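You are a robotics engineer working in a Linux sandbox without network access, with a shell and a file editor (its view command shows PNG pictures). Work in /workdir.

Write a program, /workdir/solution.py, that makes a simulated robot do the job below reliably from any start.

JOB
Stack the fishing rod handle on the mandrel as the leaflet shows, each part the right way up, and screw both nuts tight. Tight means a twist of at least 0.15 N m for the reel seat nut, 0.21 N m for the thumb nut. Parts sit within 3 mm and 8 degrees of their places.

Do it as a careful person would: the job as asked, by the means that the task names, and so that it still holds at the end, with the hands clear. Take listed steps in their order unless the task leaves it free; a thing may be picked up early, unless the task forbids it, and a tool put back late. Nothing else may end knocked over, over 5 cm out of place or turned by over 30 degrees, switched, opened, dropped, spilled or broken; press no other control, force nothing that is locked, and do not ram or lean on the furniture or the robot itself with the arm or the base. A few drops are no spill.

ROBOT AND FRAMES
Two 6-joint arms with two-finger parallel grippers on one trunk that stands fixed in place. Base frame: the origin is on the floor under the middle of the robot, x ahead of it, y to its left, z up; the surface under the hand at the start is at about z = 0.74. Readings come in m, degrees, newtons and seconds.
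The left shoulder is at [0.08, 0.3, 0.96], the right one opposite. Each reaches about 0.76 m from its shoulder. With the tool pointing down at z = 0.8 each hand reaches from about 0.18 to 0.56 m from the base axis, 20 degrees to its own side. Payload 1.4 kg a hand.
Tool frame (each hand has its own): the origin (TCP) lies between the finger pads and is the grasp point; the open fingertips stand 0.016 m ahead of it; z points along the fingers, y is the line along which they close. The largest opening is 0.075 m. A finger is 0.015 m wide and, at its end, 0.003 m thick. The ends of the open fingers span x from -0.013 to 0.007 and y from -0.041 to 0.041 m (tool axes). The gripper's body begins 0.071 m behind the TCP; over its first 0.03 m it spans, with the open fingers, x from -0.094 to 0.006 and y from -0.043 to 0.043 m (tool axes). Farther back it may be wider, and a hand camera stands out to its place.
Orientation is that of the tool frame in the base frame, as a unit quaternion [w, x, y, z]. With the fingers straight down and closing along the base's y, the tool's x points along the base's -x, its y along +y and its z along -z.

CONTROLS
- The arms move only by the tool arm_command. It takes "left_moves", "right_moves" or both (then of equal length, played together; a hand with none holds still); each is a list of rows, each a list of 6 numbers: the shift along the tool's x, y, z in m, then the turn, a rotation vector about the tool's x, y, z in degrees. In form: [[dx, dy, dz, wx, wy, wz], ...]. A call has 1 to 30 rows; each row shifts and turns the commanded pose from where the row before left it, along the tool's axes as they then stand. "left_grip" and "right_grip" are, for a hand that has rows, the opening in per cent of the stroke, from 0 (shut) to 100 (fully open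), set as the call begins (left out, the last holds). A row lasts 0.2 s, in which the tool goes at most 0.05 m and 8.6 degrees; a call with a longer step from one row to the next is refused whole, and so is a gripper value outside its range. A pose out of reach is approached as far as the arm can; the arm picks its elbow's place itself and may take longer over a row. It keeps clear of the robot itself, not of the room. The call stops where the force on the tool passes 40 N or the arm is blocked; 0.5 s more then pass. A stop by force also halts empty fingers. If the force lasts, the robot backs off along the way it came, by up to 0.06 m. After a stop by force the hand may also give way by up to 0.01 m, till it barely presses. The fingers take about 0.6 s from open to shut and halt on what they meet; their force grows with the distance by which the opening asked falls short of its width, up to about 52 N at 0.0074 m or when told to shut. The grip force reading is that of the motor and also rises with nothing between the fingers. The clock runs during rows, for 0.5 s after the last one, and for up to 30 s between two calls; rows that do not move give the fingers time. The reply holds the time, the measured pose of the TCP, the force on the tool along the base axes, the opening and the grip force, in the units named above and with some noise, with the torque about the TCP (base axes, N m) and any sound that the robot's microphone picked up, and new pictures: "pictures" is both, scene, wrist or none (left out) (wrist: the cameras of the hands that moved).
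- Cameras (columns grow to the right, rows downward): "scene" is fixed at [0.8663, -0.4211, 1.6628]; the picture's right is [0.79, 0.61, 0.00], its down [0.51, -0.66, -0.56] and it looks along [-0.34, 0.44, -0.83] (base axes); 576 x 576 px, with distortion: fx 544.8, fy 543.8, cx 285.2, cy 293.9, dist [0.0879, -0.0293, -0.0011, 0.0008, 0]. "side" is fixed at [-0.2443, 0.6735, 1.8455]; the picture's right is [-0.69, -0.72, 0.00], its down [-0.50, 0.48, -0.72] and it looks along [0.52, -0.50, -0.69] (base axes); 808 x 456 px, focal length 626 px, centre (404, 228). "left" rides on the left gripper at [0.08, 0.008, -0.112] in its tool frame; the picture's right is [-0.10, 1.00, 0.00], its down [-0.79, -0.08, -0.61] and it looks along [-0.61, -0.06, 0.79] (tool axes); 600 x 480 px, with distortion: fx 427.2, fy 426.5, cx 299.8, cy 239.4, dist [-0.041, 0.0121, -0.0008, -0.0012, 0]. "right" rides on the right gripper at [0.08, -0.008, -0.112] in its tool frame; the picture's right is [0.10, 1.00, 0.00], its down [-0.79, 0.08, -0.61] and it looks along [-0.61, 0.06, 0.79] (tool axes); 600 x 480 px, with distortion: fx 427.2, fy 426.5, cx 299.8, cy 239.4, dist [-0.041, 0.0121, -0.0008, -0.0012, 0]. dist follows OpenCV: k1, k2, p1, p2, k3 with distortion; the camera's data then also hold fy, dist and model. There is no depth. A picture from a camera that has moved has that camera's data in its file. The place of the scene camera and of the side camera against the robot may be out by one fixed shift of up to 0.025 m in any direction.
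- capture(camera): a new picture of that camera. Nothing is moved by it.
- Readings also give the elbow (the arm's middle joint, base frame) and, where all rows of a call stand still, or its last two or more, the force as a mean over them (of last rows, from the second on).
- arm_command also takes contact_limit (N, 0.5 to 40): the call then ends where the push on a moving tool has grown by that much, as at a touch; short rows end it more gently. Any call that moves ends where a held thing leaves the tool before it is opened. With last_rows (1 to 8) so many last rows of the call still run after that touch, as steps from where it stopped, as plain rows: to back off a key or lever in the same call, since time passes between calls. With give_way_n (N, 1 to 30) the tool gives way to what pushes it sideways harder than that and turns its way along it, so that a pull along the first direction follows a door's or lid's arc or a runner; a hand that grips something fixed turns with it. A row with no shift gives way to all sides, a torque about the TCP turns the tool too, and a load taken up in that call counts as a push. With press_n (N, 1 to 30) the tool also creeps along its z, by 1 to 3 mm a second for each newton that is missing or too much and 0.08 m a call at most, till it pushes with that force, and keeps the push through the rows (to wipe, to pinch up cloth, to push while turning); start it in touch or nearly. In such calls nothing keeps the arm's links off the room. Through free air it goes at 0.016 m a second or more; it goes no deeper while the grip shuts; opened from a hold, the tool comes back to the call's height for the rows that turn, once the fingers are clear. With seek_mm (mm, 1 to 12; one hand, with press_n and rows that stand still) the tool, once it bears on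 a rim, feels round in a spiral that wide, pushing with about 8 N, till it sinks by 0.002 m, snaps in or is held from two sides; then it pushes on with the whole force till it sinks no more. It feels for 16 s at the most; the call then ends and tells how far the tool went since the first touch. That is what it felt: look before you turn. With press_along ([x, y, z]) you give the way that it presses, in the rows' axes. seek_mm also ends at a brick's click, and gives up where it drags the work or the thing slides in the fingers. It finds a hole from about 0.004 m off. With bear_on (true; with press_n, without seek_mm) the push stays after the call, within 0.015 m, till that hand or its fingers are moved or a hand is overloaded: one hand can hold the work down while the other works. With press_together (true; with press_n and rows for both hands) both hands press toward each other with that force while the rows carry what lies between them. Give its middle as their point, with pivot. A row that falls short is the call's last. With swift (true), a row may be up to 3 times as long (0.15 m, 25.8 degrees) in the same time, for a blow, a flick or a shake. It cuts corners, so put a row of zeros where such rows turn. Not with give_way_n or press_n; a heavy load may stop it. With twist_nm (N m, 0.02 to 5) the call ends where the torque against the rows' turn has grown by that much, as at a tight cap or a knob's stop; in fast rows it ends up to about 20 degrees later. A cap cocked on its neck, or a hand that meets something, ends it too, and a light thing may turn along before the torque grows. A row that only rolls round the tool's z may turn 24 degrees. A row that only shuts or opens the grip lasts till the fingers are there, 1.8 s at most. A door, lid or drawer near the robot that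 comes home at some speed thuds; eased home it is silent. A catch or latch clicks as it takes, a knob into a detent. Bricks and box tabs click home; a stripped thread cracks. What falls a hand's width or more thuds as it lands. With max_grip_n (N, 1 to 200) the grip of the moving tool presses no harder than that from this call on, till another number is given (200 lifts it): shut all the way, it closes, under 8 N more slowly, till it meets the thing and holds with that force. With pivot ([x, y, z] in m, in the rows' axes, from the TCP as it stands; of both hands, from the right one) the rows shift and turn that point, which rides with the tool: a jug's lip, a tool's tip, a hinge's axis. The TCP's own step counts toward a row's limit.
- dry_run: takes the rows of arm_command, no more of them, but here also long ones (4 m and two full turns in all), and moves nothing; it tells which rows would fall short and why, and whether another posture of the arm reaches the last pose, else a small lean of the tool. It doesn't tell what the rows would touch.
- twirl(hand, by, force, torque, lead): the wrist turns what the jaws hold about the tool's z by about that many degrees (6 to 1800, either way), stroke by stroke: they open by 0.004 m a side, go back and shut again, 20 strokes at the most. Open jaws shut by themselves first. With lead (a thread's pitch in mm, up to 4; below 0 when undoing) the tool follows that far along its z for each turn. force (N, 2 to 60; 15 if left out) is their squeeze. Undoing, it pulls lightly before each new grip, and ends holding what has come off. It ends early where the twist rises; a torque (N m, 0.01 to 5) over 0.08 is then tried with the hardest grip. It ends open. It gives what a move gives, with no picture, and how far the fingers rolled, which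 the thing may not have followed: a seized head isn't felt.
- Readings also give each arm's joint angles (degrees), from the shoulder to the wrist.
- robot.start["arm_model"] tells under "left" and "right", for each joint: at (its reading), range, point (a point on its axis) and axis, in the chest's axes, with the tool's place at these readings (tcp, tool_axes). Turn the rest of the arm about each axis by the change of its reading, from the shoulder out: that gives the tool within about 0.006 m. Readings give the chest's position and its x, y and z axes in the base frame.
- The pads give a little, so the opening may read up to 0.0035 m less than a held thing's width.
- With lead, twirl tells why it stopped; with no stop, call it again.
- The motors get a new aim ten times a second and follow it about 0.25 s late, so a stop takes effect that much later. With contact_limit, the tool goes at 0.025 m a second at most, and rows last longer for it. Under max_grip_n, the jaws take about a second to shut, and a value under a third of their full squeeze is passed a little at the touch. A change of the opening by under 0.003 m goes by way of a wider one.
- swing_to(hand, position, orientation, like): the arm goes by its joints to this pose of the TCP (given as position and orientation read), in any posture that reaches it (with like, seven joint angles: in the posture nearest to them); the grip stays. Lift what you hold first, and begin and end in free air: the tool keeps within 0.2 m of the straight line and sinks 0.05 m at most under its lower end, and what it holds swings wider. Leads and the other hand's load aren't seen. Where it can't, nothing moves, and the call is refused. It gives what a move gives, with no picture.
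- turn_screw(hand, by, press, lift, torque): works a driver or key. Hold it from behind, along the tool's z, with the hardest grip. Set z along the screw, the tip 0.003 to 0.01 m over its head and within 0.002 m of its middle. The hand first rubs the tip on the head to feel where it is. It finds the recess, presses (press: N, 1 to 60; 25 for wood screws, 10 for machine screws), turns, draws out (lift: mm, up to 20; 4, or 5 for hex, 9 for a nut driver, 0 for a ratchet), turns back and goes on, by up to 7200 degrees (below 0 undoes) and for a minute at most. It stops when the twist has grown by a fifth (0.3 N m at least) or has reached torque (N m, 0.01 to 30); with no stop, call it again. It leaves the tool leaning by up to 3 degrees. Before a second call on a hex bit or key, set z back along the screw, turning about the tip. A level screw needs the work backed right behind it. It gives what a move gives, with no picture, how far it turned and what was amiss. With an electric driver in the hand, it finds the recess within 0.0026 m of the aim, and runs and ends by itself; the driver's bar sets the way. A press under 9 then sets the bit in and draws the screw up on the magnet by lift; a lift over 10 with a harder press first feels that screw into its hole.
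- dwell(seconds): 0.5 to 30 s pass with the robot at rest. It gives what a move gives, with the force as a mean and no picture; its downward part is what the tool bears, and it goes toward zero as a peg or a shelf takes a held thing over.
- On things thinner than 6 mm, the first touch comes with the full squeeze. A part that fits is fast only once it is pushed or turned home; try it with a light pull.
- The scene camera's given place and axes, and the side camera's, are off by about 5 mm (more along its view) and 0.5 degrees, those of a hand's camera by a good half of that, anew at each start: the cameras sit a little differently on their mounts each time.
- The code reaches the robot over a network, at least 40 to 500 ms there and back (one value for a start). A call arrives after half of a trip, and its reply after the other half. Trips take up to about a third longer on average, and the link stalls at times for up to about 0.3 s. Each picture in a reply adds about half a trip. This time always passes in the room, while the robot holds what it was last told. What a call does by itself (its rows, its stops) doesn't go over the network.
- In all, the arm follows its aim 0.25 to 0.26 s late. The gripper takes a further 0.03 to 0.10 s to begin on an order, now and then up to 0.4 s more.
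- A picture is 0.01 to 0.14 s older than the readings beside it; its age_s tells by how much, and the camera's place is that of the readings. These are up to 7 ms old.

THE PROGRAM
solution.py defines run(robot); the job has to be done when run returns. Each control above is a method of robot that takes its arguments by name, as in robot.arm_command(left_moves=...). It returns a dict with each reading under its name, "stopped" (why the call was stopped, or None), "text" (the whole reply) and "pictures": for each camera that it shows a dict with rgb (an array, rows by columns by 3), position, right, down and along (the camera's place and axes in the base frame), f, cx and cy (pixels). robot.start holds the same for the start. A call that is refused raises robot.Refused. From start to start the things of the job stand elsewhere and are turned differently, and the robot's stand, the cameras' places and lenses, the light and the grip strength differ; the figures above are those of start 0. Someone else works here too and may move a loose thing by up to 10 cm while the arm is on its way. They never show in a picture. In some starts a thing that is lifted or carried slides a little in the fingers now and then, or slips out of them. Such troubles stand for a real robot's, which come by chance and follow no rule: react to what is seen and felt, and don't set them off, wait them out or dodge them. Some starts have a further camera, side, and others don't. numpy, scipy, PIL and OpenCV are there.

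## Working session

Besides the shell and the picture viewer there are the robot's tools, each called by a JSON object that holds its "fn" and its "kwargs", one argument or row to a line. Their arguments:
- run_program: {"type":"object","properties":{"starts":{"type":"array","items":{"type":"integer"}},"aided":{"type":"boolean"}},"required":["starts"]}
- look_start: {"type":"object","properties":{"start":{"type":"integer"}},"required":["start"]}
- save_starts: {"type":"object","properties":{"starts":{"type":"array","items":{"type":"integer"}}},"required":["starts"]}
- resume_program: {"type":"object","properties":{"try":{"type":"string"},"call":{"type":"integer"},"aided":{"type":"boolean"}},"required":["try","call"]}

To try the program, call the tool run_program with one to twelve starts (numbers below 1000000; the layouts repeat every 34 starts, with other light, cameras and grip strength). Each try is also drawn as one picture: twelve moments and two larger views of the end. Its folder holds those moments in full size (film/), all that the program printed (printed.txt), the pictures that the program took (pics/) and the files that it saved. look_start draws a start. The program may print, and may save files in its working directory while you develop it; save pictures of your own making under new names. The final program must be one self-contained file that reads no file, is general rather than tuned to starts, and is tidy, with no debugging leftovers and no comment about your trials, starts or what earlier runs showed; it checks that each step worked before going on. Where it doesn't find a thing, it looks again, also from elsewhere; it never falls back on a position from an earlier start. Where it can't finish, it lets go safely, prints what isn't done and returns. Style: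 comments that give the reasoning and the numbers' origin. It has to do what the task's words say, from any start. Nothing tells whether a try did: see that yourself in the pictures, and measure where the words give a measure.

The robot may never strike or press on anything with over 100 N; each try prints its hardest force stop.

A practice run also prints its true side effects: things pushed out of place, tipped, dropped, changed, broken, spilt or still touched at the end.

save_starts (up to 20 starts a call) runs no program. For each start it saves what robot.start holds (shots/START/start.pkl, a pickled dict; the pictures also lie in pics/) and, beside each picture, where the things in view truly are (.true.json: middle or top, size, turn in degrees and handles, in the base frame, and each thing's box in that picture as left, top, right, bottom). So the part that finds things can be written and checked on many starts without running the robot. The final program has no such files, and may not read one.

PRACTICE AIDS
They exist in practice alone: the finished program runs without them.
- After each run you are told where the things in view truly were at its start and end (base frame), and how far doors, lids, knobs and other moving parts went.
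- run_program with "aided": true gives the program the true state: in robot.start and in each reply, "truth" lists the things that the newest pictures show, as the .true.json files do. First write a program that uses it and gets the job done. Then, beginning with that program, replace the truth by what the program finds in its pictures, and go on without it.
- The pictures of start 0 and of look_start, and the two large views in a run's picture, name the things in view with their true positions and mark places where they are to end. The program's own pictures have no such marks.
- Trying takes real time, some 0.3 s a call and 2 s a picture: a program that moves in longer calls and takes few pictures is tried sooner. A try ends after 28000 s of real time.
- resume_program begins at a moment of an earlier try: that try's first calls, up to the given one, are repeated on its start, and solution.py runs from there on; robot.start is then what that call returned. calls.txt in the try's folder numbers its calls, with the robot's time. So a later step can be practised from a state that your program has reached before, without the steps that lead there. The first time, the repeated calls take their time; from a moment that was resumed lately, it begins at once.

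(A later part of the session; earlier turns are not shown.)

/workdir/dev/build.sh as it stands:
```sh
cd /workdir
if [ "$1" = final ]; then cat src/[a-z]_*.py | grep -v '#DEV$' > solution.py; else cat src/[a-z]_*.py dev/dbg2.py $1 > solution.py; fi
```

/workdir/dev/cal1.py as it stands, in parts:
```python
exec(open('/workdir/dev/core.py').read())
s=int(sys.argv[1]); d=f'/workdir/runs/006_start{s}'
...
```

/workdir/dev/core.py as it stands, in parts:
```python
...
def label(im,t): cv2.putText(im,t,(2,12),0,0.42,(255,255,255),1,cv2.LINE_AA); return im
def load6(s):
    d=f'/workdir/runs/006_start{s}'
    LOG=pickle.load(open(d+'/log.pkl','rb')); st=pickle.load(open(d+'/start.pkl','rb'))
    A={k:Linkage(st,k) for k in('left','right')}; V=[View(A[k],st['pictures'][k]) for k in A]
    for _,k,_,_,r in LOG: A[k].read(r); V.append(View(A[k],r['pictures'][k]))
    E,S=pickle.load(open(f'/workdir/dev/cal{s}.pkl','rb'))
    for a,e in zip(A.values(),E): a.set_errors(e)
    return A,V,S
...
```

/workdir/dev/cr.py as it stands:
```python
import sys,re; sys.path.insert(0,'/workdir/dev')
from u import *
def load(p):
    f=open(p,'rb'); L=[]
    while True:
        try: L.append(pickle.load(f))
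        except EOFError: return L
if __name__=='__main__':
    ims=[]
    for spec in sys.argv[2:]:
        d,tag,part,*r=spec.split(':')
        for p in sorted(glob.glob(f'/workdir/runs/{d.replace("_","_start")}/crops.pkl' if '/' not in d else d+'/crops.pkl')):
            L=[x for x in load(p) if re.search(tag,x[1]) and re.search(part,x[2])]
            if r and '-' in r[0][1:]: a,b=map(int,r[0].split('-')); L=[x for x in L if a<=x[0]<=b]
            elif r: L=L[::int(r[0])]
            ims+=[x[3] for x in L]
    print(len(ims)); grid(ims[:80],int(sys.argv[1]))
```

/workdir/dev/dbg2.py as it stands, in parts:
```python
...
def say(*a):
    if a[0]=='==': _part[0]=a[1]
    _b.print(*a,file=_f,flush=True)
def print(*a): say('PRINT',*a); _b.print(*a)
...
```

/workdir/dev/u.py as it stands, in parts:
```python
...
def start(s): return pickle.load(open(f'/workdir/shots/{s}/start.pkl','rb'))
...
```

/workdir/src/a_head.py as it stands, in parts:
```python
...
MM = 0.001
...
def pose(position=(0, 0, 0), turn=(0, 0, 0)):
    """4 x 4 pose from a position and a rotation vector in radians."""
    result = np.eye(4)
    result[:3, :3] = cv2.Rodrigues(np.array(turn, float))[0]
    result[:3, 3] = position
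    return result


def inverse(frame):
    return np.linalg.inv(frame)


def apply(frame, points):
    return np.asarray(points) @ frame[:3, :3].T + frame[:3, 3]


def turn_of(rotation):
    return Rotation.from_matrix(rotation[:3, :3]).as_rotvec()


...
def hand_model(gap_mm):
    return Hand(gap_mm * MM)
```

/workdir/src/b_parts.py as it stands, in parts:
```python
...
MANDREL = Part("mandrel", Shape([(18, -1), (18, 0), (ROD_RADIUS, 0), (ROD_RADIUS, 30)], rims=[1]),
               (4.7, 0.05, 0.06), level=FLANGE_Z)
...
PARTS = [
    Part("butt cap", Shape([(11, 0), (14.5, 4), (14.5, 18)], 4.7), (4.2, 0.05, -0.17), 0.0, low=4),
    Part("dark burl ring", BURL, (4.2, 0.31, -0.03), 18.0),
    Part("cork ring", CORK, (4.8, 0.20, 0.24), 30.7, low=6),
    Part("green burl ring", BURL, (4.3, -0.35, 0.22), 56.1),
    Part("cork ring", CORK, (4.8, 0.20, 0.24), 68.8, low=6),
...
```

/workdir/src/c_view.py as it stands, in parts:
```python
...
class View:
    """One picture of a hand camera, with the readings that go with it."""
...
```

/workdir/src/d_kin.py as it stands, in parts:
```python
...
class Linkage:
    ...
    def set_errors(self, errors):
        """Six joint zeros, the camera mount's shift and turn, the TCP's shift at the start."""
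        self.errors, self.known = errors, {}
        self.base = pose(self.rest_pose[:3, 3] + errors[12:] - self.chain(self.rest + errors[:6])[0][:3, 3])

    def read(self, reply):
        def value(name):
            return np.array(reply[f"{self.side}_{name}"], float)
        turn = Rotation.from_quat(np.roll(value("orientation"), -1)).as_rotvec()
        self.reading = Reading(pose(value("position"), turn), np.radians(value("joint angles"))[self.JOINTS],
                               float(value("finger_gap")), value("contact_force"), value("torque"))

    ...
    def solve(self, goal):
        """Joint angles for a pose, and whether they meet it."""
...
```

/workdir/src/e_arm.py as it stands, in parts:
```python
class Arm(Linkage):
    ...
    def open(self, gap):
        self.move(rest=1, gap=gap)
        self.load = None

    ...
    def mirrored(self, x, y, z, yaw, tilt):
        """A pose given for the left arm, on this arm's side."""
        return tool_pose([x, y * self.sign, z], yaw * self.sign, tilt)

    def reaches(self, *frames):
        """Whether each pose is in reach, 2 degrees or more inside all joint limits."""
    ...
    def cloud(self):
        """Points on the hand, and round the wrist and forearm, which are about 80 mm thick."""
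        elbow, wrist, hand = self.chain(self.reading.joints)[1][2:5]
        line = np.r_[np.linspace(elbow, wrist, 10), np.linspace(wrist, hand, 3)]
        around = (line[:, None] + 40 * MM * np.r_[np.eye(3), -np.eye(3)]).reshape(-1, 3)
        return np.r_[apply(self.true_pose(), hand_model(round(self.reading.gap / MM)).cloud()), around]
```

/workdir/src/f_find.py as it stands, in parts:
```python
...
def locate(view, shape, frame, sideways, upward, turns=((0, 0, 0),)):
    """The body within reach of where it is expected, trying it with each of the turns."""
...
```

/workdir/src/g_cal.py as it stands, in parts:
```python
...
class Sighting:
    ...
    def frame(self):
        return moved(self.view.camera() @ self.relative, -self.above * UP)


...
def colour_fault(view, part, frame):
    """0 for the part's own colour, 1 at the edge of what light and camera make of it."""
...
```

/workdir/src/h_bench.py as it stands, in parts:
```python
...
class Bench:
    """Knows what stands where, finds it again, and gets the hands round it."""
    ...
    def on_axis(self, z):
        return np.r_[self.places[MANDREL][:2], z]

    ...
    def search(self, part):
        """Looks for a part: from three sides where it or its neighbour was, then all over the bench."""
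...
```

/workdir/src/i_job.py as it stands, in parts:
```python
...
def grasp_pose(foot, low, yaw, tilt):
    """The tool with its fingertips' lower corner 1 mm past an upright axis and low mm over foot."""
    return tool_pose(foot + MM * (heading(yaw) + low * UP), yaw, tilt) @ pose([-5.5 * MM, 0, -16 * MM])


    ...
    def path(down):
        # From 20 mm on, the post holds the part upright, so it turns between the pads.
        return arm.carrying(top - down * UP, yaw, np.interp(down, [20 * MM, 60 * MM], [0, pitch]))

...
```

```bash
cd /workdir && cat > dev/x_dry.py <<'EOF'

def run(robot):
    import re
    bench = Bench(robot)
    def dry(arm,*frames):
        rows=[]; at=arm.aim
        for f in frames:
            c=inverse(at)@f; rows.append(np.r_[c[:3,3],np.degrees(turn_of(c))].tolist()); at=f
        t=robot.dry_run(**{arm.side+'_moves':rows})['text']
        m=re.search(r'\(row (\d+): ([^;]*); short by ([\d.]+)',t)
        if not m: return 'ok'
        f=frames[int(m[1])-1]; c=apply(f,hand_model(44).pieces[-1]); al=apply(f,hand_model(44).cloud())
        return f[:3,3]*1e3, m[2][8:],m[3],'cam x,z min',c.min(0)[[0,2]]*1e3,'all',al.min(0)[0].round(4)*1e3
    for arm in bench.arms:
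        for y,z,yaw,tilt in [(.3,.77,0,52),(.3,.77,30,52),(.3,.77,-30,52),(.3,.77,60,52),(.3,.77,-60,52),(.3,.77,0,40),(.3,.80,0,36),(.1,.77,-30,52),(.42,.77,0,52),(.5,.77,0,52),(.56,.77,0,52)][::1 if arm.sign>0 else 2]:
            say(arm.side,(y,z,yaw,tilt),*dry(arm,*[arm.mirrored(x,y,z,yaw,tilt) for x in np.arange(.355,.236,-.004)]))
        for x,y,yaw,tilt in [(.28,.3,0,36),(.28,.3,0,52),(.26,.3,40,52),(.25,.1,-30,52)]:
            say(arm.side,(x,y,yaw,tilt),*dry(arm,*[arm.mirrored(x,y,z,yaw,tilt) for z in np.arange(.89,.802,-.003)]))
EOF
sh dev/build.sh dev/x_dry.py
```

```text
(no output)
```

{"fn": "run_program", "kwargs": {
  "starts": [4],
  "aided": true
}}

```text
start 4: the program ran to its end; ended at 1 s after 25 calls; force stops 0; side effects: none; picture: runs/019_start4/film.png
truly, at the start (base frame, m): butt cap middle [0.371, 0.242, 0.758], turned -66.0 degrees; dark burl ring middle [0.4, 0.397, 0.755], turned -66.0 degrees; cork ring middle [0.345, 0.301, 0.762], turned -66.0 degrees; green burl ring middle [0.453, 0.278, 0.755], turned -66.0 degrees; cork ring middle [0.318, 0.36, 0.762], turned -66.0 degrees; red burl ring middle [0.427, 0.337, 0.755], turned -66.0 degrees; trim ring middle [0.425, -0.203, 0.753], turned -94.0 degrees; reel seat middle [0.51, -0.274, 0.793], turned -94.0 degrees; wooden insert middle [0.39, 0.042, 0.759], turned -81.0 degrees; sliding hood middle [0.42, -0.268, 0.755], turned -94.0 degrees; cushion ring middle [0.486, -0.142, 0.759], turned -94.0 degrees; tapered foregrip middle [0.386, 0.319, 0.764], turned -66.0 degrees; winding check middle [0.47, -0.206, 0.753], turned -94.0 degrees; clamp washer middle [0.429, -0.138, 0.758], turned -94.0 degrees; reel seat nut middle [0.518, -0.209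, 0.754], turned -94.0 degrees; thumb nut middle [0.403, -0.003, 0.747], turned -91.0 degrees
truly, at the end (base frame, m): butt cap middle [0.371, 0.242, 0.758], turned -66.0 degrees; dark burl ring middle [0.4, 0.397, 0.755], turned -66.0 degrees; cork ring middle [0.345, 0.301, 0.762], turned -66.0 degrees; green burl ring middle [0.453, 0.278, 0.755], turned -66.0 degrees; cork ring middle [0.318, 0.36, 0.762], turned -66.0 degrees; red burl ring middle [0.427, 0.337, 0.755], turned -66.0 degrees; trim ring middle [0.425, -0.203, 0.753], turned -94.0 degrees; reel seat middle [0.51, -0.274, 0.793], turned -94.0 degrees; wooden insert middle [0.39, 0.042, 0.759], turned -81.0 degrees; sliding hood middle [0.42, -0.268, 0.755], turned -94.0 degrees; cushion ring middle [0.486, -0.142, 0.759], turned -94.0 degrees; tapered foregrip middle [0.386, 0.319, 0.764], turned -66.0 degrees; winding check middle [0.47, -0.206, 0.753], turned -94.0 degrees; clamp washer middle [0.429, -0.138, 0.758], turned -94.0 degrees; reel seat nut middle [0.518, -0.209, 0.754], turned -94.0 degrees; thumb nut middle [0.403, -0.003, 0.747], turned -91.0 degrees
```

```bash
cd /workdir && cut -c1-200 runs/019_start4/out.txt
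```

```text
left (0.3, 0.77, 0, 52) [319. 300. 770.] at its end (1 is at the shoulder) 0.006 cam x,z min [149.7 767.4] all 149.7
left (0.3, 0.77, 30, 52) [287. 300. 770.] would meet the robot's body 0.004 cam x,z min [130.9 767.4] all 130.89999999999998
left (0.3, 0.77, -30, 52) [283. 300. 770.] at its end (1 is at the shoulder) 0.006 cam x,z min [126.9 767.4] all 126.9
left (0.3, 0.77, 60, 52) [243. 300. 770.] would meet the robot's body 0.004 cam x,z min [141.9 767.4] all 141.9
left (0.3, 0.77, -60, 52) [239. 300. 770.] would meet the robot's body 0.006 cam x,z min [137.9 767.4] all 137.9
left (0.3, 0.77, 0, 40) [315. 300. 770.] would meet the robot's body 0.007 cam x,z min [151.3 799.6] all 151.29999999999998
left (0.3, 0.8, 0, 36) [315. 300. 800.] would meet the robot's body 0.004 cam x,z min [154.8 840.1] all 154.79999999999998
left (0.1, 0.77, -30, 52) [279. 100. 770.] would meet the robot's body 0.005 cam x,z min [122.9 767.4] all 122.89999999999999
left (0.42, 0.77, 0, 52) [303. 420. 770.] would meet the robot's body 0.005 cam x,z min [133.7 767.4] all 133.70000000000002
left (0.5, 0.77, 0, 52) o k
left (0.56, 0.77, 0, 52) o k
left (0.28, 0.3, 0, 36) [280. 300. 821.] would meet the robot's body 0.006 cam x,z min [119.8 861.1] all 119.8
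left (0.28, 0.3, 0, 52) [280. 300. 860.] would meet the robot's body 0.005 cam x,z min [110.7 857.4] all 110.7
left (0.26, 0.3, 40, 52) [260. 300. 860.] would meet the robot's body 0.005 cam x,z min [118.1 857.4] all 118.1
left (0.25, 0.1, -30, 52) [250. 100. 860.] would meet the robot's body 0.004 cam x,z min [ 93.9 857.4] all 93.89999999999999
right (0.3, 0.77, 0, 52) [ 319. -300.  770.] at its end (1 is at the shoulder) 0.006 cam x,z min [149.7 767.4] all 149.7
right (0.3, 0.77, -30, 52) [ 283. -300.  770.] at its end (1 is at the shoulder) 0.006 cam x,z min [126.9 767.4] all 126.9
right (0.3, 0.77, -60, 52) [ 239. -300.  770.] would meet the robot's body 0.006 cam x,z min [137.9 767.4] all 137.9
right (0.3, 0.8, 0, 36) [ 315. -300.  800.] would meet the robot's body 0.004 cam x,z min [154.8 840.1] all 154.79999999999998
right (0.42, 0.77, 0, 52) [ 303. -420.  770.] would meet the robot's body 0.006 cam x,z min [133.7 767.4] all 133.70000000000002
right (0.56, 0.77, 0, 52) o k
right (0.28, 0.3, 0, 36) [ 280. -300.  821.] would meet the robot's body 0.005 cam x,z min [119.8 861.1] all 119.8
right (0.28, 0.3, 0, 52) [ 280. -300.  860.] would meet the robot's body 0.004 cam x,z min [110.7 857.4] all 110.7
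right (0.26, 0.3, 40, 52) [ 260. -300.  860.] would meet the robot's body 0.004 cam x,z min [118.1 857.4] all 118.1
right (0.25, 0.1, -30, 52) [ 250. -100.  860.] would meet the robot's body 0.004 cam x,z min [ 93.9 857.4] all 93.89999999999999
```

```bash
cd /workdir && awk '/== winding check/{f=1} f' runs/017_start7/out.txt | cut -c1-170 | head -42; python3 dev/cr.py 8 "017_7:held|home:winding|foregrip|hood" "017_9:held|home:hood|cushion"
```

```text
== winding check
plan right 11 0 52 0.02
travel right ((0, 2), (2, 4), (4, 4)) 3.8 [0. 0. 0.]
  #685 arm t987/2815 R11 [ 435.3 -229.1  827.3] F[-0.2  0.1  0.9] Tz-0.04 g35.0/0
  #686 cap t0/2816 right
sight 0.91 0.15 [ 0.9  0.9 -0.5]
  #687 arm t989/2817 R5 [ 465.1 -223.1  779.6] F[ 0.3 -1.1  1.5] Tz-0.01 g35.0/0
  #688 cap t0/2819 right
sight 0.84 0.09 [ 2.5  2.5 -1.5]
foot [ 472.4 -220.4  747.8] [ 1.5  2.3 -1.2]
  #689 arm t990/2820 R2 [ 464.9 -222.2  764.9] F[-1.  -0.6  0.3] Tz0.01 g35.0/0
  #690 arm t991/2821 R1 [ 465.4 -222.   761.1] F[-0.3 -0.4  1.5] Tz0.0 g35.0/0
  #691 arm t993/2822 R1 [ 466.1 -221.7  761.1] F[-0.5 -0.1  1.4] Tz0.01 g16.8/5
  #692 arm t994/2824 R4 [ 465.6 -222.7  806.8] F[ 0.1 -1.  -0.5] Tz0.0 g16.8/5
travel left ((0, 0), (0, 4), (4, 4)) 1.0 [0. 0. 0.]
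  #693 arm t996/2825 L4 [427.1 143.4 979.5] F[ 1.6 -0.1 -0.1] Tz0.01 g75.0/0
travel right ((0, 0), (0, 9), (9, 6)) 7.1 [0.  0.  1.1]
  #694 arm t1000/2830 R14 [ 496.2   54.5 1059.2] F[-1.  -0.6 -1. ] Tz-0.03 g16.8/5
  #695 arm t1001/2831 R2 [ 496.7   53.3 1045.8] F[1.  0.4 1. ] Tz-0.02 g16.8/5
  #696 cap t0/2832 right
  #697 cap t0/2833 left
measure [81.1 87.2 93.8 84.9 87.7] [ 0.5 -0.6  0.4  0.3] [ 0.1  0.1 -1.1] [-0.8  0.5  0. ]
  #698 arm t1002/2835 R1 [ 496.7   50.9 1041.9] F[1. 1. 1.] Tz0.0 g16.8/5
  #699 arm t1003/2836 R1 [ 496.3   52.5 1043.7] F[-0.2  0.4 -0.7] Tz0.01 g16.8/5
  #700 arm t1004/2837 R1 [ 496.4   52.2 1043.5] F[ 1.1  1.5 -0.2] Tz-0.03 g16.8/5
  #701 arm t1004/2837 R1 [ 495.3   52.6 1042.9] F[ 1.4  1.1 -0.4] Tz-0.03 g16.8/5
  #702 arm t1006/2841 R4 [ 496.4   53.8 1038.4] F[0.2 1.  2.6] Tz0.02 g16.8/4
slide -2.9 1.5 28.1 1 [1.  1.2]
  #703 arm t1010/2846 R19 [ 493.2   52.8 1036.3] F[1.  1.4 0.7] Tz0.0 g14.6/2
slide 1.5 3.9 28.1 2 [-2.5 -0. ]
  #704 arm t1012/2849 R13 [ 489.1   50.6 1028.1] F[-1.  -0.8  1. ] Tz0.17 g6.8/23 stopped in row 6 (right hand): the held thing left the tool; the commanded pose is now t
slide 3.9 12.3 28.1 0 [-6.9 -2.4]
  #705 arm t1013/2851 R4 [ 490.4   48.8 1031.4] F[  2.2   2.2 -12. ] Tz-0.07 g7.3/27
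  #706 arm t1014/2852 R1 [ 494.3   51.9 1041.8] F[ 1.2  0.6 -0.4] Tz0.0 g35.4/0
  #707 arm t1016/2853 R4 [ 465.    28.9 1069.9] F[1.6 1.8 0.3] Tz0.04 g35.4/0
PRINT winding check: it left the fingers
== winding check
travel right ((0, 0), (0, 2), (2, 2)) 4.6 [0. 0. 0.]
  #708 arm t1018/2855 R11 [ 384.  -234.7  877.4] F[0.2 0.  0.4] Tz-0.03 g75.0/0
  #709 cap t0/2856 right
search winding check [ 472.4 -220.4  747.8] 0 []
travel right ((0, 0), (0, 6), (6, 6)) 1.4 [0. 0. 0.]
20
```

View /tmp/a.png

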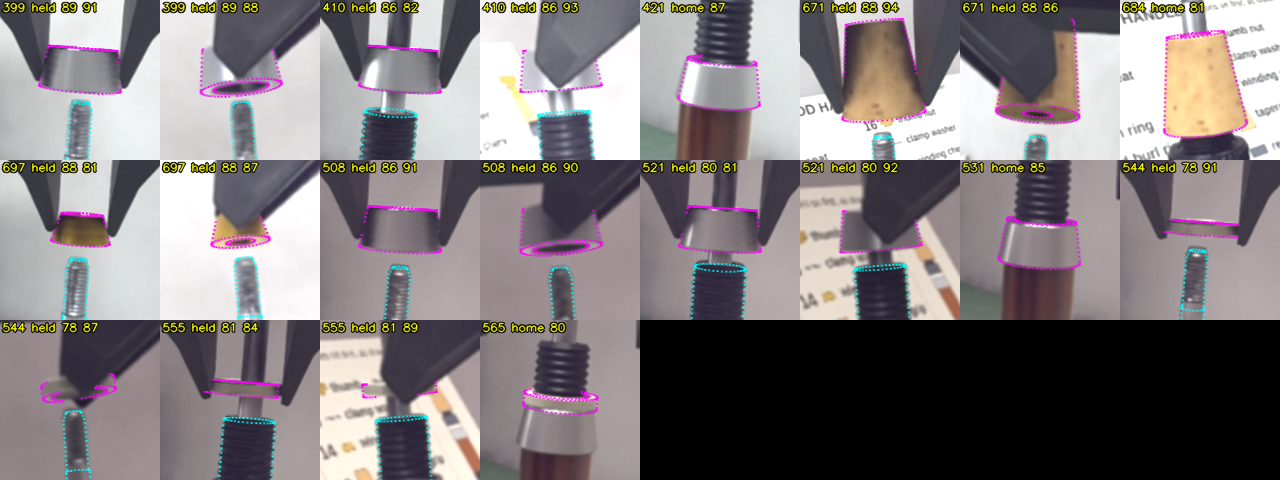

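```bash
cd /workdir && cat > dev/sl.py <<'EOF'
import sys,glob,re
for p in sorted(glob.glob(f'/workdir/runs/{sys.argv[1]}/out.txt')):
    print(p.split('/')[-2]); line=''
    for l in open(p):
        w=l.split()
        if l.startswith('=='):
            if line: print(line[:230])
            line=' '+''.join(x[:4] for x in w[1:])[-8:].ljust(8)
        elif l.startswith('plan'): line+=f' {w[1][0]}{w[4]}'
        elif l.startswith('measure'): line+=' M'
        elif l.startswith('slide'): line+=f' {float(w[2]):.0f}'+('*'*int(w[4]))+(f'/{float(w[3]):.0f}' if float(w[2])>float(w[3])-7 else '')
        elif l.startswith('PRINT'): line+=' !'+l.split(':')[-1].strip()[:25]
        elif l.startswith('home'): line+=' H'+re.search(r'[\d.]+ \[',l)[0][1:-2]+' '+l.split(']')[0].split()[-1]
    print(line[:230])
EOF
python3 dev/sl.py '017_start[1679]*'
```

```text
017_start1
 buttcap  l52 M 5 10 42 163 259/261 259*/261 260**/261 H.77 0.6
 burlring l52 M 5 11 41 162 242/243 H.78 0.7
 corkring l52 M 2* 6** 10 41 160 228/230 228*/230 228**/230 228***/230 228****/230 M 4 10 37 144 229/230 H.82 0.2
 burlring l52 M 5 9 37 144 202/205 202*/205 201**/205 201***/205 201****/205 M M 6 12 45 179 204/205 H.8 0.6
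 corkring l52 M 5 11 40 154 190/192 190*/192 189**/192 189***/192 189****/192 M 1* 3** 7 12 49 189/192 189*/192 190**/192 191***/192 H.84 0.8
 burlring l40 !it left the fingers
 burlring l52 !it left the fingers
 burlring l52 !it stands elsewhere than 
 burlring l49 M 6 13 48 162/167 162*/167 161**/167 161***/167 160**** M 1* 3** 6*** 10 37 144 166/167 H.85 0.5
 trimring r52 M 4 8* 10** 14 54 152/154 152*/154 154**/154 H.71 0.2
 reelseat r52 M 7 13 52 145/146 H.89 0.4
 woodinse l52 M 7 13 50/51 M 5 11 42 70/72 70*/72 71**/72 H.86 1.6
 slidhood r52 M 7 13 49/51 49*/51 55/51 M 5 10 33/34 H.68 0.6
 cushring r52 !it left the fingers
 cushring r52 !it stands elsewhere than 
 cushring r49 M 6 12 44/51 50/51 M 6 11 18/19 H.83 1.8
 lseatnut r52 M 5 10 37 48/51 48*/51 52/51 M 7/9 9/9 !it doesn't get tight !reel seat nut, tapered fo
017_start10
 buttcap  l52 M 5 9 13 49 194 258/261 258*/261 257**/261 258***/261 258****/261 M 6 12 46 182 261/261 H.79 -0.3
 burlring l52 M 5 10 39 156 243/243 H.76 0.1
 corkring l52 M 4 8 13 47 182 226/230 226*/230 225**/230 224***/230 224****/230 M 6 11 42 167 228/230 228*/230 230**/230 H.83 0.
 burlring l52 M 5 9 13 47 184 202/205 202*/205 202**/205 202***/205 202****/205 M 2* 6** 11 43 173 203/205 203*/205 206**/205 H.8 0.6
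 corkring l52 M 5 10 38 150 191/192 H.78 0.2
 burlring l40 M 6 10 39 152 162/167 162*/167 162**/167 162***/167 163****/167 M M 8 15 54 163/167 163*/167 162**/167 162***/167 162****/167 M M 2* 6** 10 39 155 165/167 165*/167 166**/167 H.84 0.4
 trimring r52 M 6 12 46 152/154 152*/154 154**/154 H.69 1.
 reelseat r52 M 8 14 51 143/146 144*/146 144**/146 146***/146 H.91 0.6
 woodinse l52 M 7 13 51/51 M 6 10 42 70/72 71/72 H.8 1.1
 slidhood r52 M 6 12 47/51 49/51 49*/51 55/51 M 5 10 33/34 H.75 2.
 cushring r52 M 5 10 39 48/51 49*/51 52/51 M 4 8 11* 12** 15***/19 18/19 H.75 1.9
 lseatnut r52 M 5 11 44/51 50/51 M 4/9 6*/9 9**/9 !the seat's collar can't b !reel seat nut, tapered fo
017_start6
 buttcap  l52 M 0* 1** 4*** 7 13 49 193 259/261 259*/261 259**/261 259***/261 260****/261 M -0* 2** 5*** 8 14 52 208 259/261 259*/261 259**/261 259***/261 260****/261 H.78 2.2
 burlring l52 M 4 9 13 48 192 240/243 240*/243 240**/243 240***/243 240****/243 M 5 10 39 157 242/243 242*/243 H.78 2.6
 corkring l52 M 5 10 38 148 228/230 229*/230 230**/230 H.77 2.6
 burlring l52 M 4 9 13 51 202/205 202*/205 202**/205 202***/205 202****/205 M 6 11 46 185 203/205 203*/205 202**/205 203***/205 203****/205 M 5 10 39 157 203/205 203*/205 203**/205 204***/205 H.86 2.4
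 corkring l52 M 2* 4** 6*** 10 38 152 191/192 H.83 2.6
 burlring l40 M 6 12 42 164/167 165*/167 165**/167 165***/167 164****/167 M M 6 12 48 165/167 165*/167 165**/167 165***/167 165****/167 H.84 2.1
 trimring r52 M 5 9 36 143 152/154 152*/154 153**/154 153***/154 H.78 0.9
 reelseat r52 M M 1* 2** 5*** 8 14 50 141/146 141*/146 141**/146 142***/146 144****/146 M 9 17 67 146/146 H.89 0.9
 woodinse l52 M 7 14 51/51 M 4 9 14 53 70/72 70*/72 70**/72 70***/72 70****/72 M 6 12 49 70/72 70*/72 70**/72 70***/72 H.86 2.6
 slidhood r52 M 6 13 51/51 M 7 12 33/34 H.79 2.4
 cushring r52 M 7 13 49/51 49*/51 54/51 M 2* 4** 7 11 17/19 17*/19 19**/19 H.68 2.2
 lseatnut r52 M 6 11 41 50/51 M 4/9 7/9 7/9 7/9 7/9 7/9 7/9 7/9 8/9 !the seat's collar can't b !reel seat nut, tapered fo
017_start7
 buttcap  l52 M 0* 4** 9 14 56 222 259/261 259*/261 260**/261 H.77 1.4
 burlring l52 M 6 11 41 163 240/243 240*/243 242**/243 H.77 2.
 corkring l52 M 4 9 14 54 214 230/230 H.85 1.8
 burlring l52 M 7 13 52 203/205 203*/205 204**/205 H.83 1.8
 corkring l52 M 7 14 51 190/192 190*/192 190**/192 190***/192 191****/192 H.86 1.7
 burlring l40 M 5 11 35 136 165/167 164*/167 163**/167 162***/167 161****/167 M M 5 12 45 165/167 165*/167 H.83 2.
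 trimring r52 M 6 12 48 151/154 151*/154 150**/154 150***/154 152****/154 M 7 13 50 151/154 152*/154 151**/154 152***/154 152****/154 M 7 14 58 154/154 H.76 -0.1
 reelseat r52 M 5 10 34 132 142/146 142*/146 140**/146 141***/146 141****/146 M 7 14 51 142/146 142*/146 142**/146 142***/146 144****/146 M 7 13 48 144/146 144*/146 144**/146 145***/146 H.93 0.2
 woodinse l52 M 6 11 43 49/51 49*/51 53/51 M 4 9 13 50 70/72 70*/72 71**/72 H.84 2.6
 slidhood r52 M 6 12 45/51 49/51 49*/51 54/51 M 4 9 14 31/34 31*/34 34/34 H.87 1.
 cushring r52 M 5 10 37 50/51 M 3* 3** 5*** 8**** M 1* 2** 5*** 8**** M 1* 1** 2*** 2**** M 2* 2** 2*** 2**** !it doesn't go on
 cushring r52 M 6 12 44 50/51 M 3* 5** 9 12/19 16/19 16*/19 18**/19 H.85 0.8
 lseatnut r52 M 5 11 41 49/51 49*/51 55/51 M 5/9 8/9 H.75 0.7
 tapefore l52 M 2* 4** 7 13 50 56/58 56*/58 57**/58 H.81 1.3
 windchec r52 M 2* 4** 12 !it left the fingers
 windchec !winding check, clamp wash
017_start9
 buttcap  l52 M 0* 2** 5*** 8 12 48 188 257/261 257*/261 257**/261 257***/261 257****/261 M 1* 2** 6*** 10 37 146 258/261 258*/261 259**/261 260***/261 H.79 1.4
 burlring l52 M 1* 1** 4*** 7**** M 4 9 14 55 219 242/243 H.76 1.9
 corkring l52 M 5 10 38 149 225/230 225*/230 224**/230 222*** 221**** M 1* 3** 5*** 7**** M 2* 6 14 56 222 229/230 H.92 0.4
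 burlring l52 M 6 12 47 186 202/205 202*/205 200**/205 200***/205 200****/205 M 1* 4** 9 36 141 204/205 H.81 1.5
 corkring l52 M 1* 2** 5*** 7**** M 4 7* 10** 12*** 15 55 186/192 187*/192 185**/192 185*** 185**** M 6 11 43 170 188/192 188*/192 188**/192 188***/192 189****/192 M 1* 3** 8 14 52 191/192 H.85 1.8
 burlring l40 M 7 14 49 160/167 160*/167 157** 155*** 152**** M M 7 16 56 163/167 163*/167 163**/167 165***/167 165****/167 M M 2* 4** 9 36 142 165/167 H.81 1.7
 trimring r52 M 1* 2** 5*** 8 12 48 154/154 H.76 0.4
 reelseat r52 M 5 9 31 121 143/146 143*/146 142**/146 141***/146 142****/146 M M -2* -1** 4*** 9 15 59 145/146 H.9 0.5
 woodinse l52 M 6 12 45/51 50/51 M 6 10 41 70/72 70*/72 72**/72 H.84 1.4
 slidhood r52 M 5 10 38 49/51 49*/51 55/51 M 5 10 31/34 31*/34 33**/34 H.85 1.6
 cushring r52 M 5 12 45/51 51/51 M 5 11 19/19 H.8 1.7
 lseatnut r52 M 4 9 37 48/51 48*/51 52/51 M 4/9 7/9 8/9 !it is fast before its sea !reel seat nut, tapered fo
```

```bash
cd /workdir && cat > dev/rp.py <<'EOF'
"""views of a logged run"""
import sys,re; sys.path.insert(0,'/workdir/dev')
from u import *
from cr import load
for _f in sorted(glob.glob('/workdir/src/[a-z]_*.py')): exec(compile(open(_f).read(),_f,'exec'))
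def say(*a): pass
def show(*a,**k): pass
def keep(*a): pass
exec(open('/workdir/dev/core.py').read().split('def load6')[0].split('\n',3)[3])
class Run:
    def __init__(s,name):
        s.d='/workdir/runs/'+name.replace('_','_start'); s.L=load(s.d+'/log.pkl'); s.K=load(s.d+'/keep.pkl'); s.start=s.L[0][2]
        s.b=Bench(s); E,P,_=[k[3] for k in s.K if k[0]=='survey'][0]
        for a,e in zip(s.b.arms,E): a.set_errors(e)
        s.b.places={MANDREL:dict(P)['mandrel']}; s.P=P
        s.events=[]; n=0; part=''
        for l in open(s.d+'/out.txt'):
            if l.startswith('  #'): n=int(l.split()[0][1:])
            elif l.startswith('=='): part=l[3:].strip()
            else: s.events.append((l.split()[0],n,part,l.strip()))
    def view(s,n,screens=()):
        m=n
        while 'left_position' not in s.L[m][2]: m-=1
        for a in s.b.arms: a.read(s.L[m][2])
        c,p=list(s.L[n][2]['pictures'].items())[0]; p=dict(p); p['rgb']=cv2.imdecode(p['rgb'],1); a=s.b.arms[c=='right']
        return View(a,p,a.other,screens)
EOF
cat > /tmp/q.py <<'EOF'
import sys; sys.path.insert(0,'/workdir/dev')
from rp import *
res={}
for nm in ['017_1','017_2','017_6','017_7','017_9','017_10']:
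    r=Run(nm); H=[e for e in r.events if e[0]=='home']
    for i,e in enumerate(H):
        for k in (0,1):
            part=PARTS[i+k]
            v=r.view(e[1],[(p.shape,r.b.on_axis(p.home_z)) for p in PARTS[:i+k]])
            at=r.b.on_axis(part.home_z+1.3*MM)
            seen=locate(v,part.shape,pose(at),4*MM,3*MM)
            res.setdefault((i+k,k),[]).append('%2.0f/%4.1f/%3.1f'%(seen.score*100,(seen.frame[2,3]-part.home_z)*1e3,min(9.9,colour_fault(v,part,seen.frame))))
for k in sorted(res): print(PARTS[k[0]].name[:9].ljust(9),'+-'[k[1]],*res[k],sep='  ')
EOF
OMP_NUM_THREADS=1 python3 /tmp/q.py
```

```text
butt cap   +  77/ 0.6/0.1  72/ 1.0/0.1  79/ 2.2/0.2  77/ 1.4/0.0  79/ 1.4/0.3  79/-0.4/0.1
dark burl  +  78/ 0.8/0.0  75/ 1.0/0.0  78/ 2.7/0.0  77/ 2.0/0.1  77/ 1.9/0.3  76/ 0.1/0.0
dark burl  -  46/-0.3/2.5  53/ 2.5/2.3  40/ 2.3/2.4  48/ 1.6/3.0  54/ 0.6/1.9  58/-0.6/1.9
cork ring  +  82/ 0.3/0.0  84/ 0.7/0.0  86/ 2.5/0.0  86/ 1.6/0.1  90/ 0.6/0.1  78/-0.0/0.0
cork ring  -  49/ 0.5/1.2  52/ 1.4/1.0  59/ 3.2/1.3  51/ 1.9/1.6  45/ 4.0/0.6  39/-0.2/1.1
green bur  +  79/ 0.6/0.1  82/ 0.5/0.1  86/ 2.2/0.0  83/ 1.8/0.3  81/ 1.5/0.0  83/ 0.2/0.1
green bur  -  55/ 0.1/2.5  46/ 2.4/2.5  70/ 2.3/2.9  47/ 2.0/3.0  66/ 1.0/1.8  56/ 0.0/2.9
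cork ring  +  85/ 0.7/0.0  80/ 0.9/0.0  84/ 2.6/0.0  77/ 2.0/0.2  83/ 1.9/0.1  82/ 0.2/0.0
cork ring  -  29/-0.9/1.0  51/ 0.2/1.1  43/ 3.1/1.3  53/ 0.2/1.5  48/ 1.1/0.5  47/ 3.3/1.0
red burl   +  84/ 0.6/0.2  82/ 0.5/0.2  85/ 2.2/0.2  83/ 2.0/0.7  84/ 1.7/0.0  84/ 0.5/0.3
red burl   -  46/ 0.5/3.7  44/ 3.2/3.5  40/ 3.1/3.7  59/ 1.8/3.9  54/ 3.8/2.5  57/ 1.4/3.5
trim ring  +  70/ 0.4/0.5  71/ 1.0/0.1  78/ 0.9/0.3  77/-0.1/0.6  76/ 0.4/0.1  69/ 1.0/0.3
trim ring  -  42/ 0.2/1.8  39/ 0.9/2.3  42/ 1.6/2.0  35/ 2.1/2.2  44/ 4.5/2.1  42/ 0.9/2.6
reel seat  +  89/ 0.4/0.1  87/ 0.8/0.3  88/ 0.8/0.1  92/ 0.2/0.0  90/ 0.5/0.1  90/ 0.6/0.1
reel seat  -  31/ 0.6/1.2  28/ 1.2/1.4  31/ 0.1/1.1  30/-0.2/1.9  29/ 1.2/1.0  29/ 0.1/1.3
wooden in  +  85/ 1.6/0.1  84/ 2.0/0.2  87/ 2.5/0.1  87/ 3.0/0.3  84/ 1.6/0.2  80/ 2.0/0.1
wooden in  -  44/ 2.3/1.4  46/ 2.2/1.1  31/ 2.4/1.6  54/ 1.3/0.8  45/ 1.8/1.3  48/ 2.0/1.1
sliding h  +  68/ 0.6/0.8  79/ 2.0/0.4  79/ 2.4/0.7  87/ 0.9/0.7  85/ 1.6/0.4  82/ 1.4/0.6
sliding h  -  57/ 2.8/1.3  45/ 1.2/1.1  61/ 2.7/1.2  66/ 4.2/1.1  69/ 4.5/1.2  72/ 3.7/1.0
cushion r  +  83/ 1.9/0.1  74/ 1.7/0.1  67/ 2.2/0.2  83/ 0.6/0.1  72/ 1.8/0.0  78/ 1.5/0.1
cushion r  -  44/ 1.6/2.0  61/-2.2/0.3  58/-1.7/0.5  42/ 1.9/1.5  43/ 0.8/0.9  61/-2.1/0.3
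reel seat  +  75/ 0.7/0.3
reel seat  -  45/ 0.8/0.2  44/ 0.7/0.1  37/ 2.2/0.2  47/ 0.1/0.2  44/ 0.8/0.1  42/ 0.9/0.1
tapered f  +  82/ 1.2/0.3
tapered f  -  38/ 0.8/1.3
winding c  -  52/ 1.6/2.8
```

```bash
cd /workdir && cat > /tmp/q.py <<'EOF'
import sys; sys.path.insert(0,'/workdir/dev')
from rp import *
class R: start=start(0)
b=Bench(R)
for a in b.arms:
    for z,tilt in [(.952,50),(.952,56),(1.012,55),(1.012,62),(.881,88)]:
        o=[]
        for yaw in range(-120,121,10):
            f=grasp_pose(np.array([.5,.06,z]),0,yaw,tilt)
            if a.reaches(f): j=np.degrees(a.solve(f)[0]); o.append(f'{yaw}:{j[2]:.0f},{j[3]:.0f},{j[4]:.0f}')
        print(a.side,z,tilt,*o)
EOF
OMP_NUM_THREADS=1 python3 /tmp/q.py; awk '/holder gap/{f=1} f' runs/017_start7/out.txt | grep -v "^  #" | cut -c1-130 | head -50
```

```text
left 0.952 50 -100:43,80,40 -90:63,59,43 -80:77,44,47 -70:86,32,54 -60:93,23,61 -50:97,17,70 -40:100,14,79 -30:101,13,89 -20:101,13,98 -10:98,16,108 0:94,21,117 10:88,29,124 20:79,40,131 30:67,55,136 40:50,73,139
left 0.952 56 -100:48,77,34 -90:69,53,37 -80:83,35,42 -70:94,22,49 -60:101,13,57 -50:106,6,67 -40:109,3,78 -30:110,2,88 -20:109,2,99 -10:107,5,110 0:102,11,120 10:96,19,129 20:87,31,136 30:74,48,142 40:55,70,145
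left 1.012 55 -90:51,69,38 -80:69,50,43 -70:80,37,50 -60:88,28,58 -50:93,22,68 -40:96,18,78 -30:98,17,89 -20:97,17,99 -10:94,20,110 0:90,26,119 10:83,34,128 20:72,46,136 30:57,63,141
left 1.012 62 -90:61,61,31 -80:78,39,36 -70:90,24,44 -60:98,14,54 -50:103,8,65 -40:106,5,76 -30:107,4,88 -20:107,4,100 -10:104,7,112 0:100,12,123 10:93,21,133 20:82,34,142 30:67,54,148 40:39,83,151
left 0.881 88 -90:108,-48,8 -80:117,-64,19 -70:125,-71,31 -60:131,-76,44 -50:137,-80,58 -40:140,-82,72 -30:141,-83,88 -20:140,-83,103 -10:138,-81,118 0:133,-77,133 10:127,-72,146 20:119,-66,158 30:111,-55,169
right 0.952 50 -10:48,52,131 0:62,38,124 10:71,29,116 20:76,23,108 30:80,20,99 40:80,19,89 50:79,20,80 60:76,24,71 70:70,30,62 80:61,40,55 90:45,54,48
right 0.952 56 -20:36,63,142 -10:60,40,136 0:73,26,128 10:81,17,120 20:86,11,110 30:90,8,100 40:90,7,89 50:89,8,79 60:86,12,69 70:80,18,59 80:71,28,50 90:57,43,43 100:29,68,38
right 1.012 55 -10:37,59,135 0:56,42,128 10:67,32,119 20:73,26,110 30:76,23,100 40:77,22,89 50:76,23,79 60:72,27,69 70:65,34,60 80:54,44,51 90:32,63,44
right 1.012 62 -10:55,42,141 0:70,27,132 10:79,17,123 20:85,12,112 30:88,8,101 40:89,7,89 50:88,9,78 60:84,12,66 70:78,19,56 80:68,29,46 90:52,45,38
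right 0.881 88 -20:89,-45,167 -10:100,-56,156 0:108,-62,144 10:115,-67,131 20:120,-70,118 30:123,-72,104 40:124,-73,89 50:123,-72,74 60:119,-70,60 70:114,-66,47 80:107,-61,34 90:98,-54,22 100:88,-43,11
holder gap 0.0228
nut 0.32 [-1.8  0.4 -2.7] 9.0 [([0.5, 0.06, 0.963], -98.0, 0)]
stroke 84 0.06 None
nut 0.8 [-1.5 -0.5 -0.3] 8.4 [([0.5, 0.06, 0.962], 179.0, 0)]
stroke 84 0.02 None
nut 0.22 [4.3 1.9 2.6] 7.6 [([0.5, 0.06, 0.962], 94.0, 0)]
stroke 84 0.05 None
nut 0.85 [-2.2 -1.2 -1.1] 6.9 [([0.5, 0.06, 0.961], 11.0, 0)]
stroke 84 0.05 None
nut 0.74 [-0.6 -2.7  1.4] 5.7 [([0.5, 0.06, 0.96], -72.0, 1)]
stroke 84 0.02 None
nut 0.82 [-1.9  0.1 -2.7] 5.8 [([0.5, 0.06, 0.96], -156.0, 1)]
stroke 84 -0.02 None
nut 0.85 [-0.5 -3.2  2.6] 3.8 [([0.5, 0.06, 0.959], 119.0, 0)]
stroke 84 0.05 None
nut 0.87 [-0.7 -2.6  0.7] 4.5 [([0.5, 0.06, 0.958], 36.0, 1)]
stroke 84 0.05 None
nut 0.85 [-0.6  0.6  0.1] 4.2 [([0.5, 0.06, 0.958], -48.0, 1)]
stroke 84 0.03 None
nut 0.79 [-0.7 -2.9 -0.2] 3.6 [([0.5, 0.06, 0.957], -132.0, 0)]
stroke 84 0.07 None
nut 0.81 [-0.5  0.5 -0.2] 2.9 [([0.5, 0.06, 0.957], 145.0, 1)]
stroke 84 0.05 None
nut 0.82 [-0.6 -0.   0.1] 2.2 [([0.5, 0.06, 0.956], 61.0, 1)]
stroke 84 0.06 None
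nut 0.84 [-0.7 -5.   0.7] 1.6 [([0.5, 0.06, 0.955], -23.0, 1)]
stroke 55 -0.06 stopped in row 9 (right hand): the torque grew by the amount asked; the commanded pose is now the measured one
nut 0.84 [-0.3 -2.2  0.1] 1.5 [([0.5, 0.06, 0.955], -69.0, 1)]
tighten 2 0.05
tighten 4 0.05
tighten 6 0.0
tighten 8 0.06
tighten 10 0.12
tighten 12 0.08
tighten 14 0.24
tighten 16 0.3
tighten 18 0.36
tighten 20 0.37
tighten 22 0.37
tighten 24 0.33
tighten 26 0.37
tighten 28 0.41
home reel seat nut 0.75 [-0.2 -1.   0.7] 0.25
== tapered foregrip
plan left 5 0 52 0.01
travel left ((0, 0), (0, 4), (4, 4)) 3.2 [0. 0. 0.]
sight 0.94 0.14 [2.6 0.6 0.7]
sight 0.97 0.01 [-1.6 -0.7  0.9]
foot [528.8 337.3 749.8] [2.4 0.2 0.8]
travel right ((0, 0), (0, 4), (4, 4)) 1.0 [0. 0. 0.]
```

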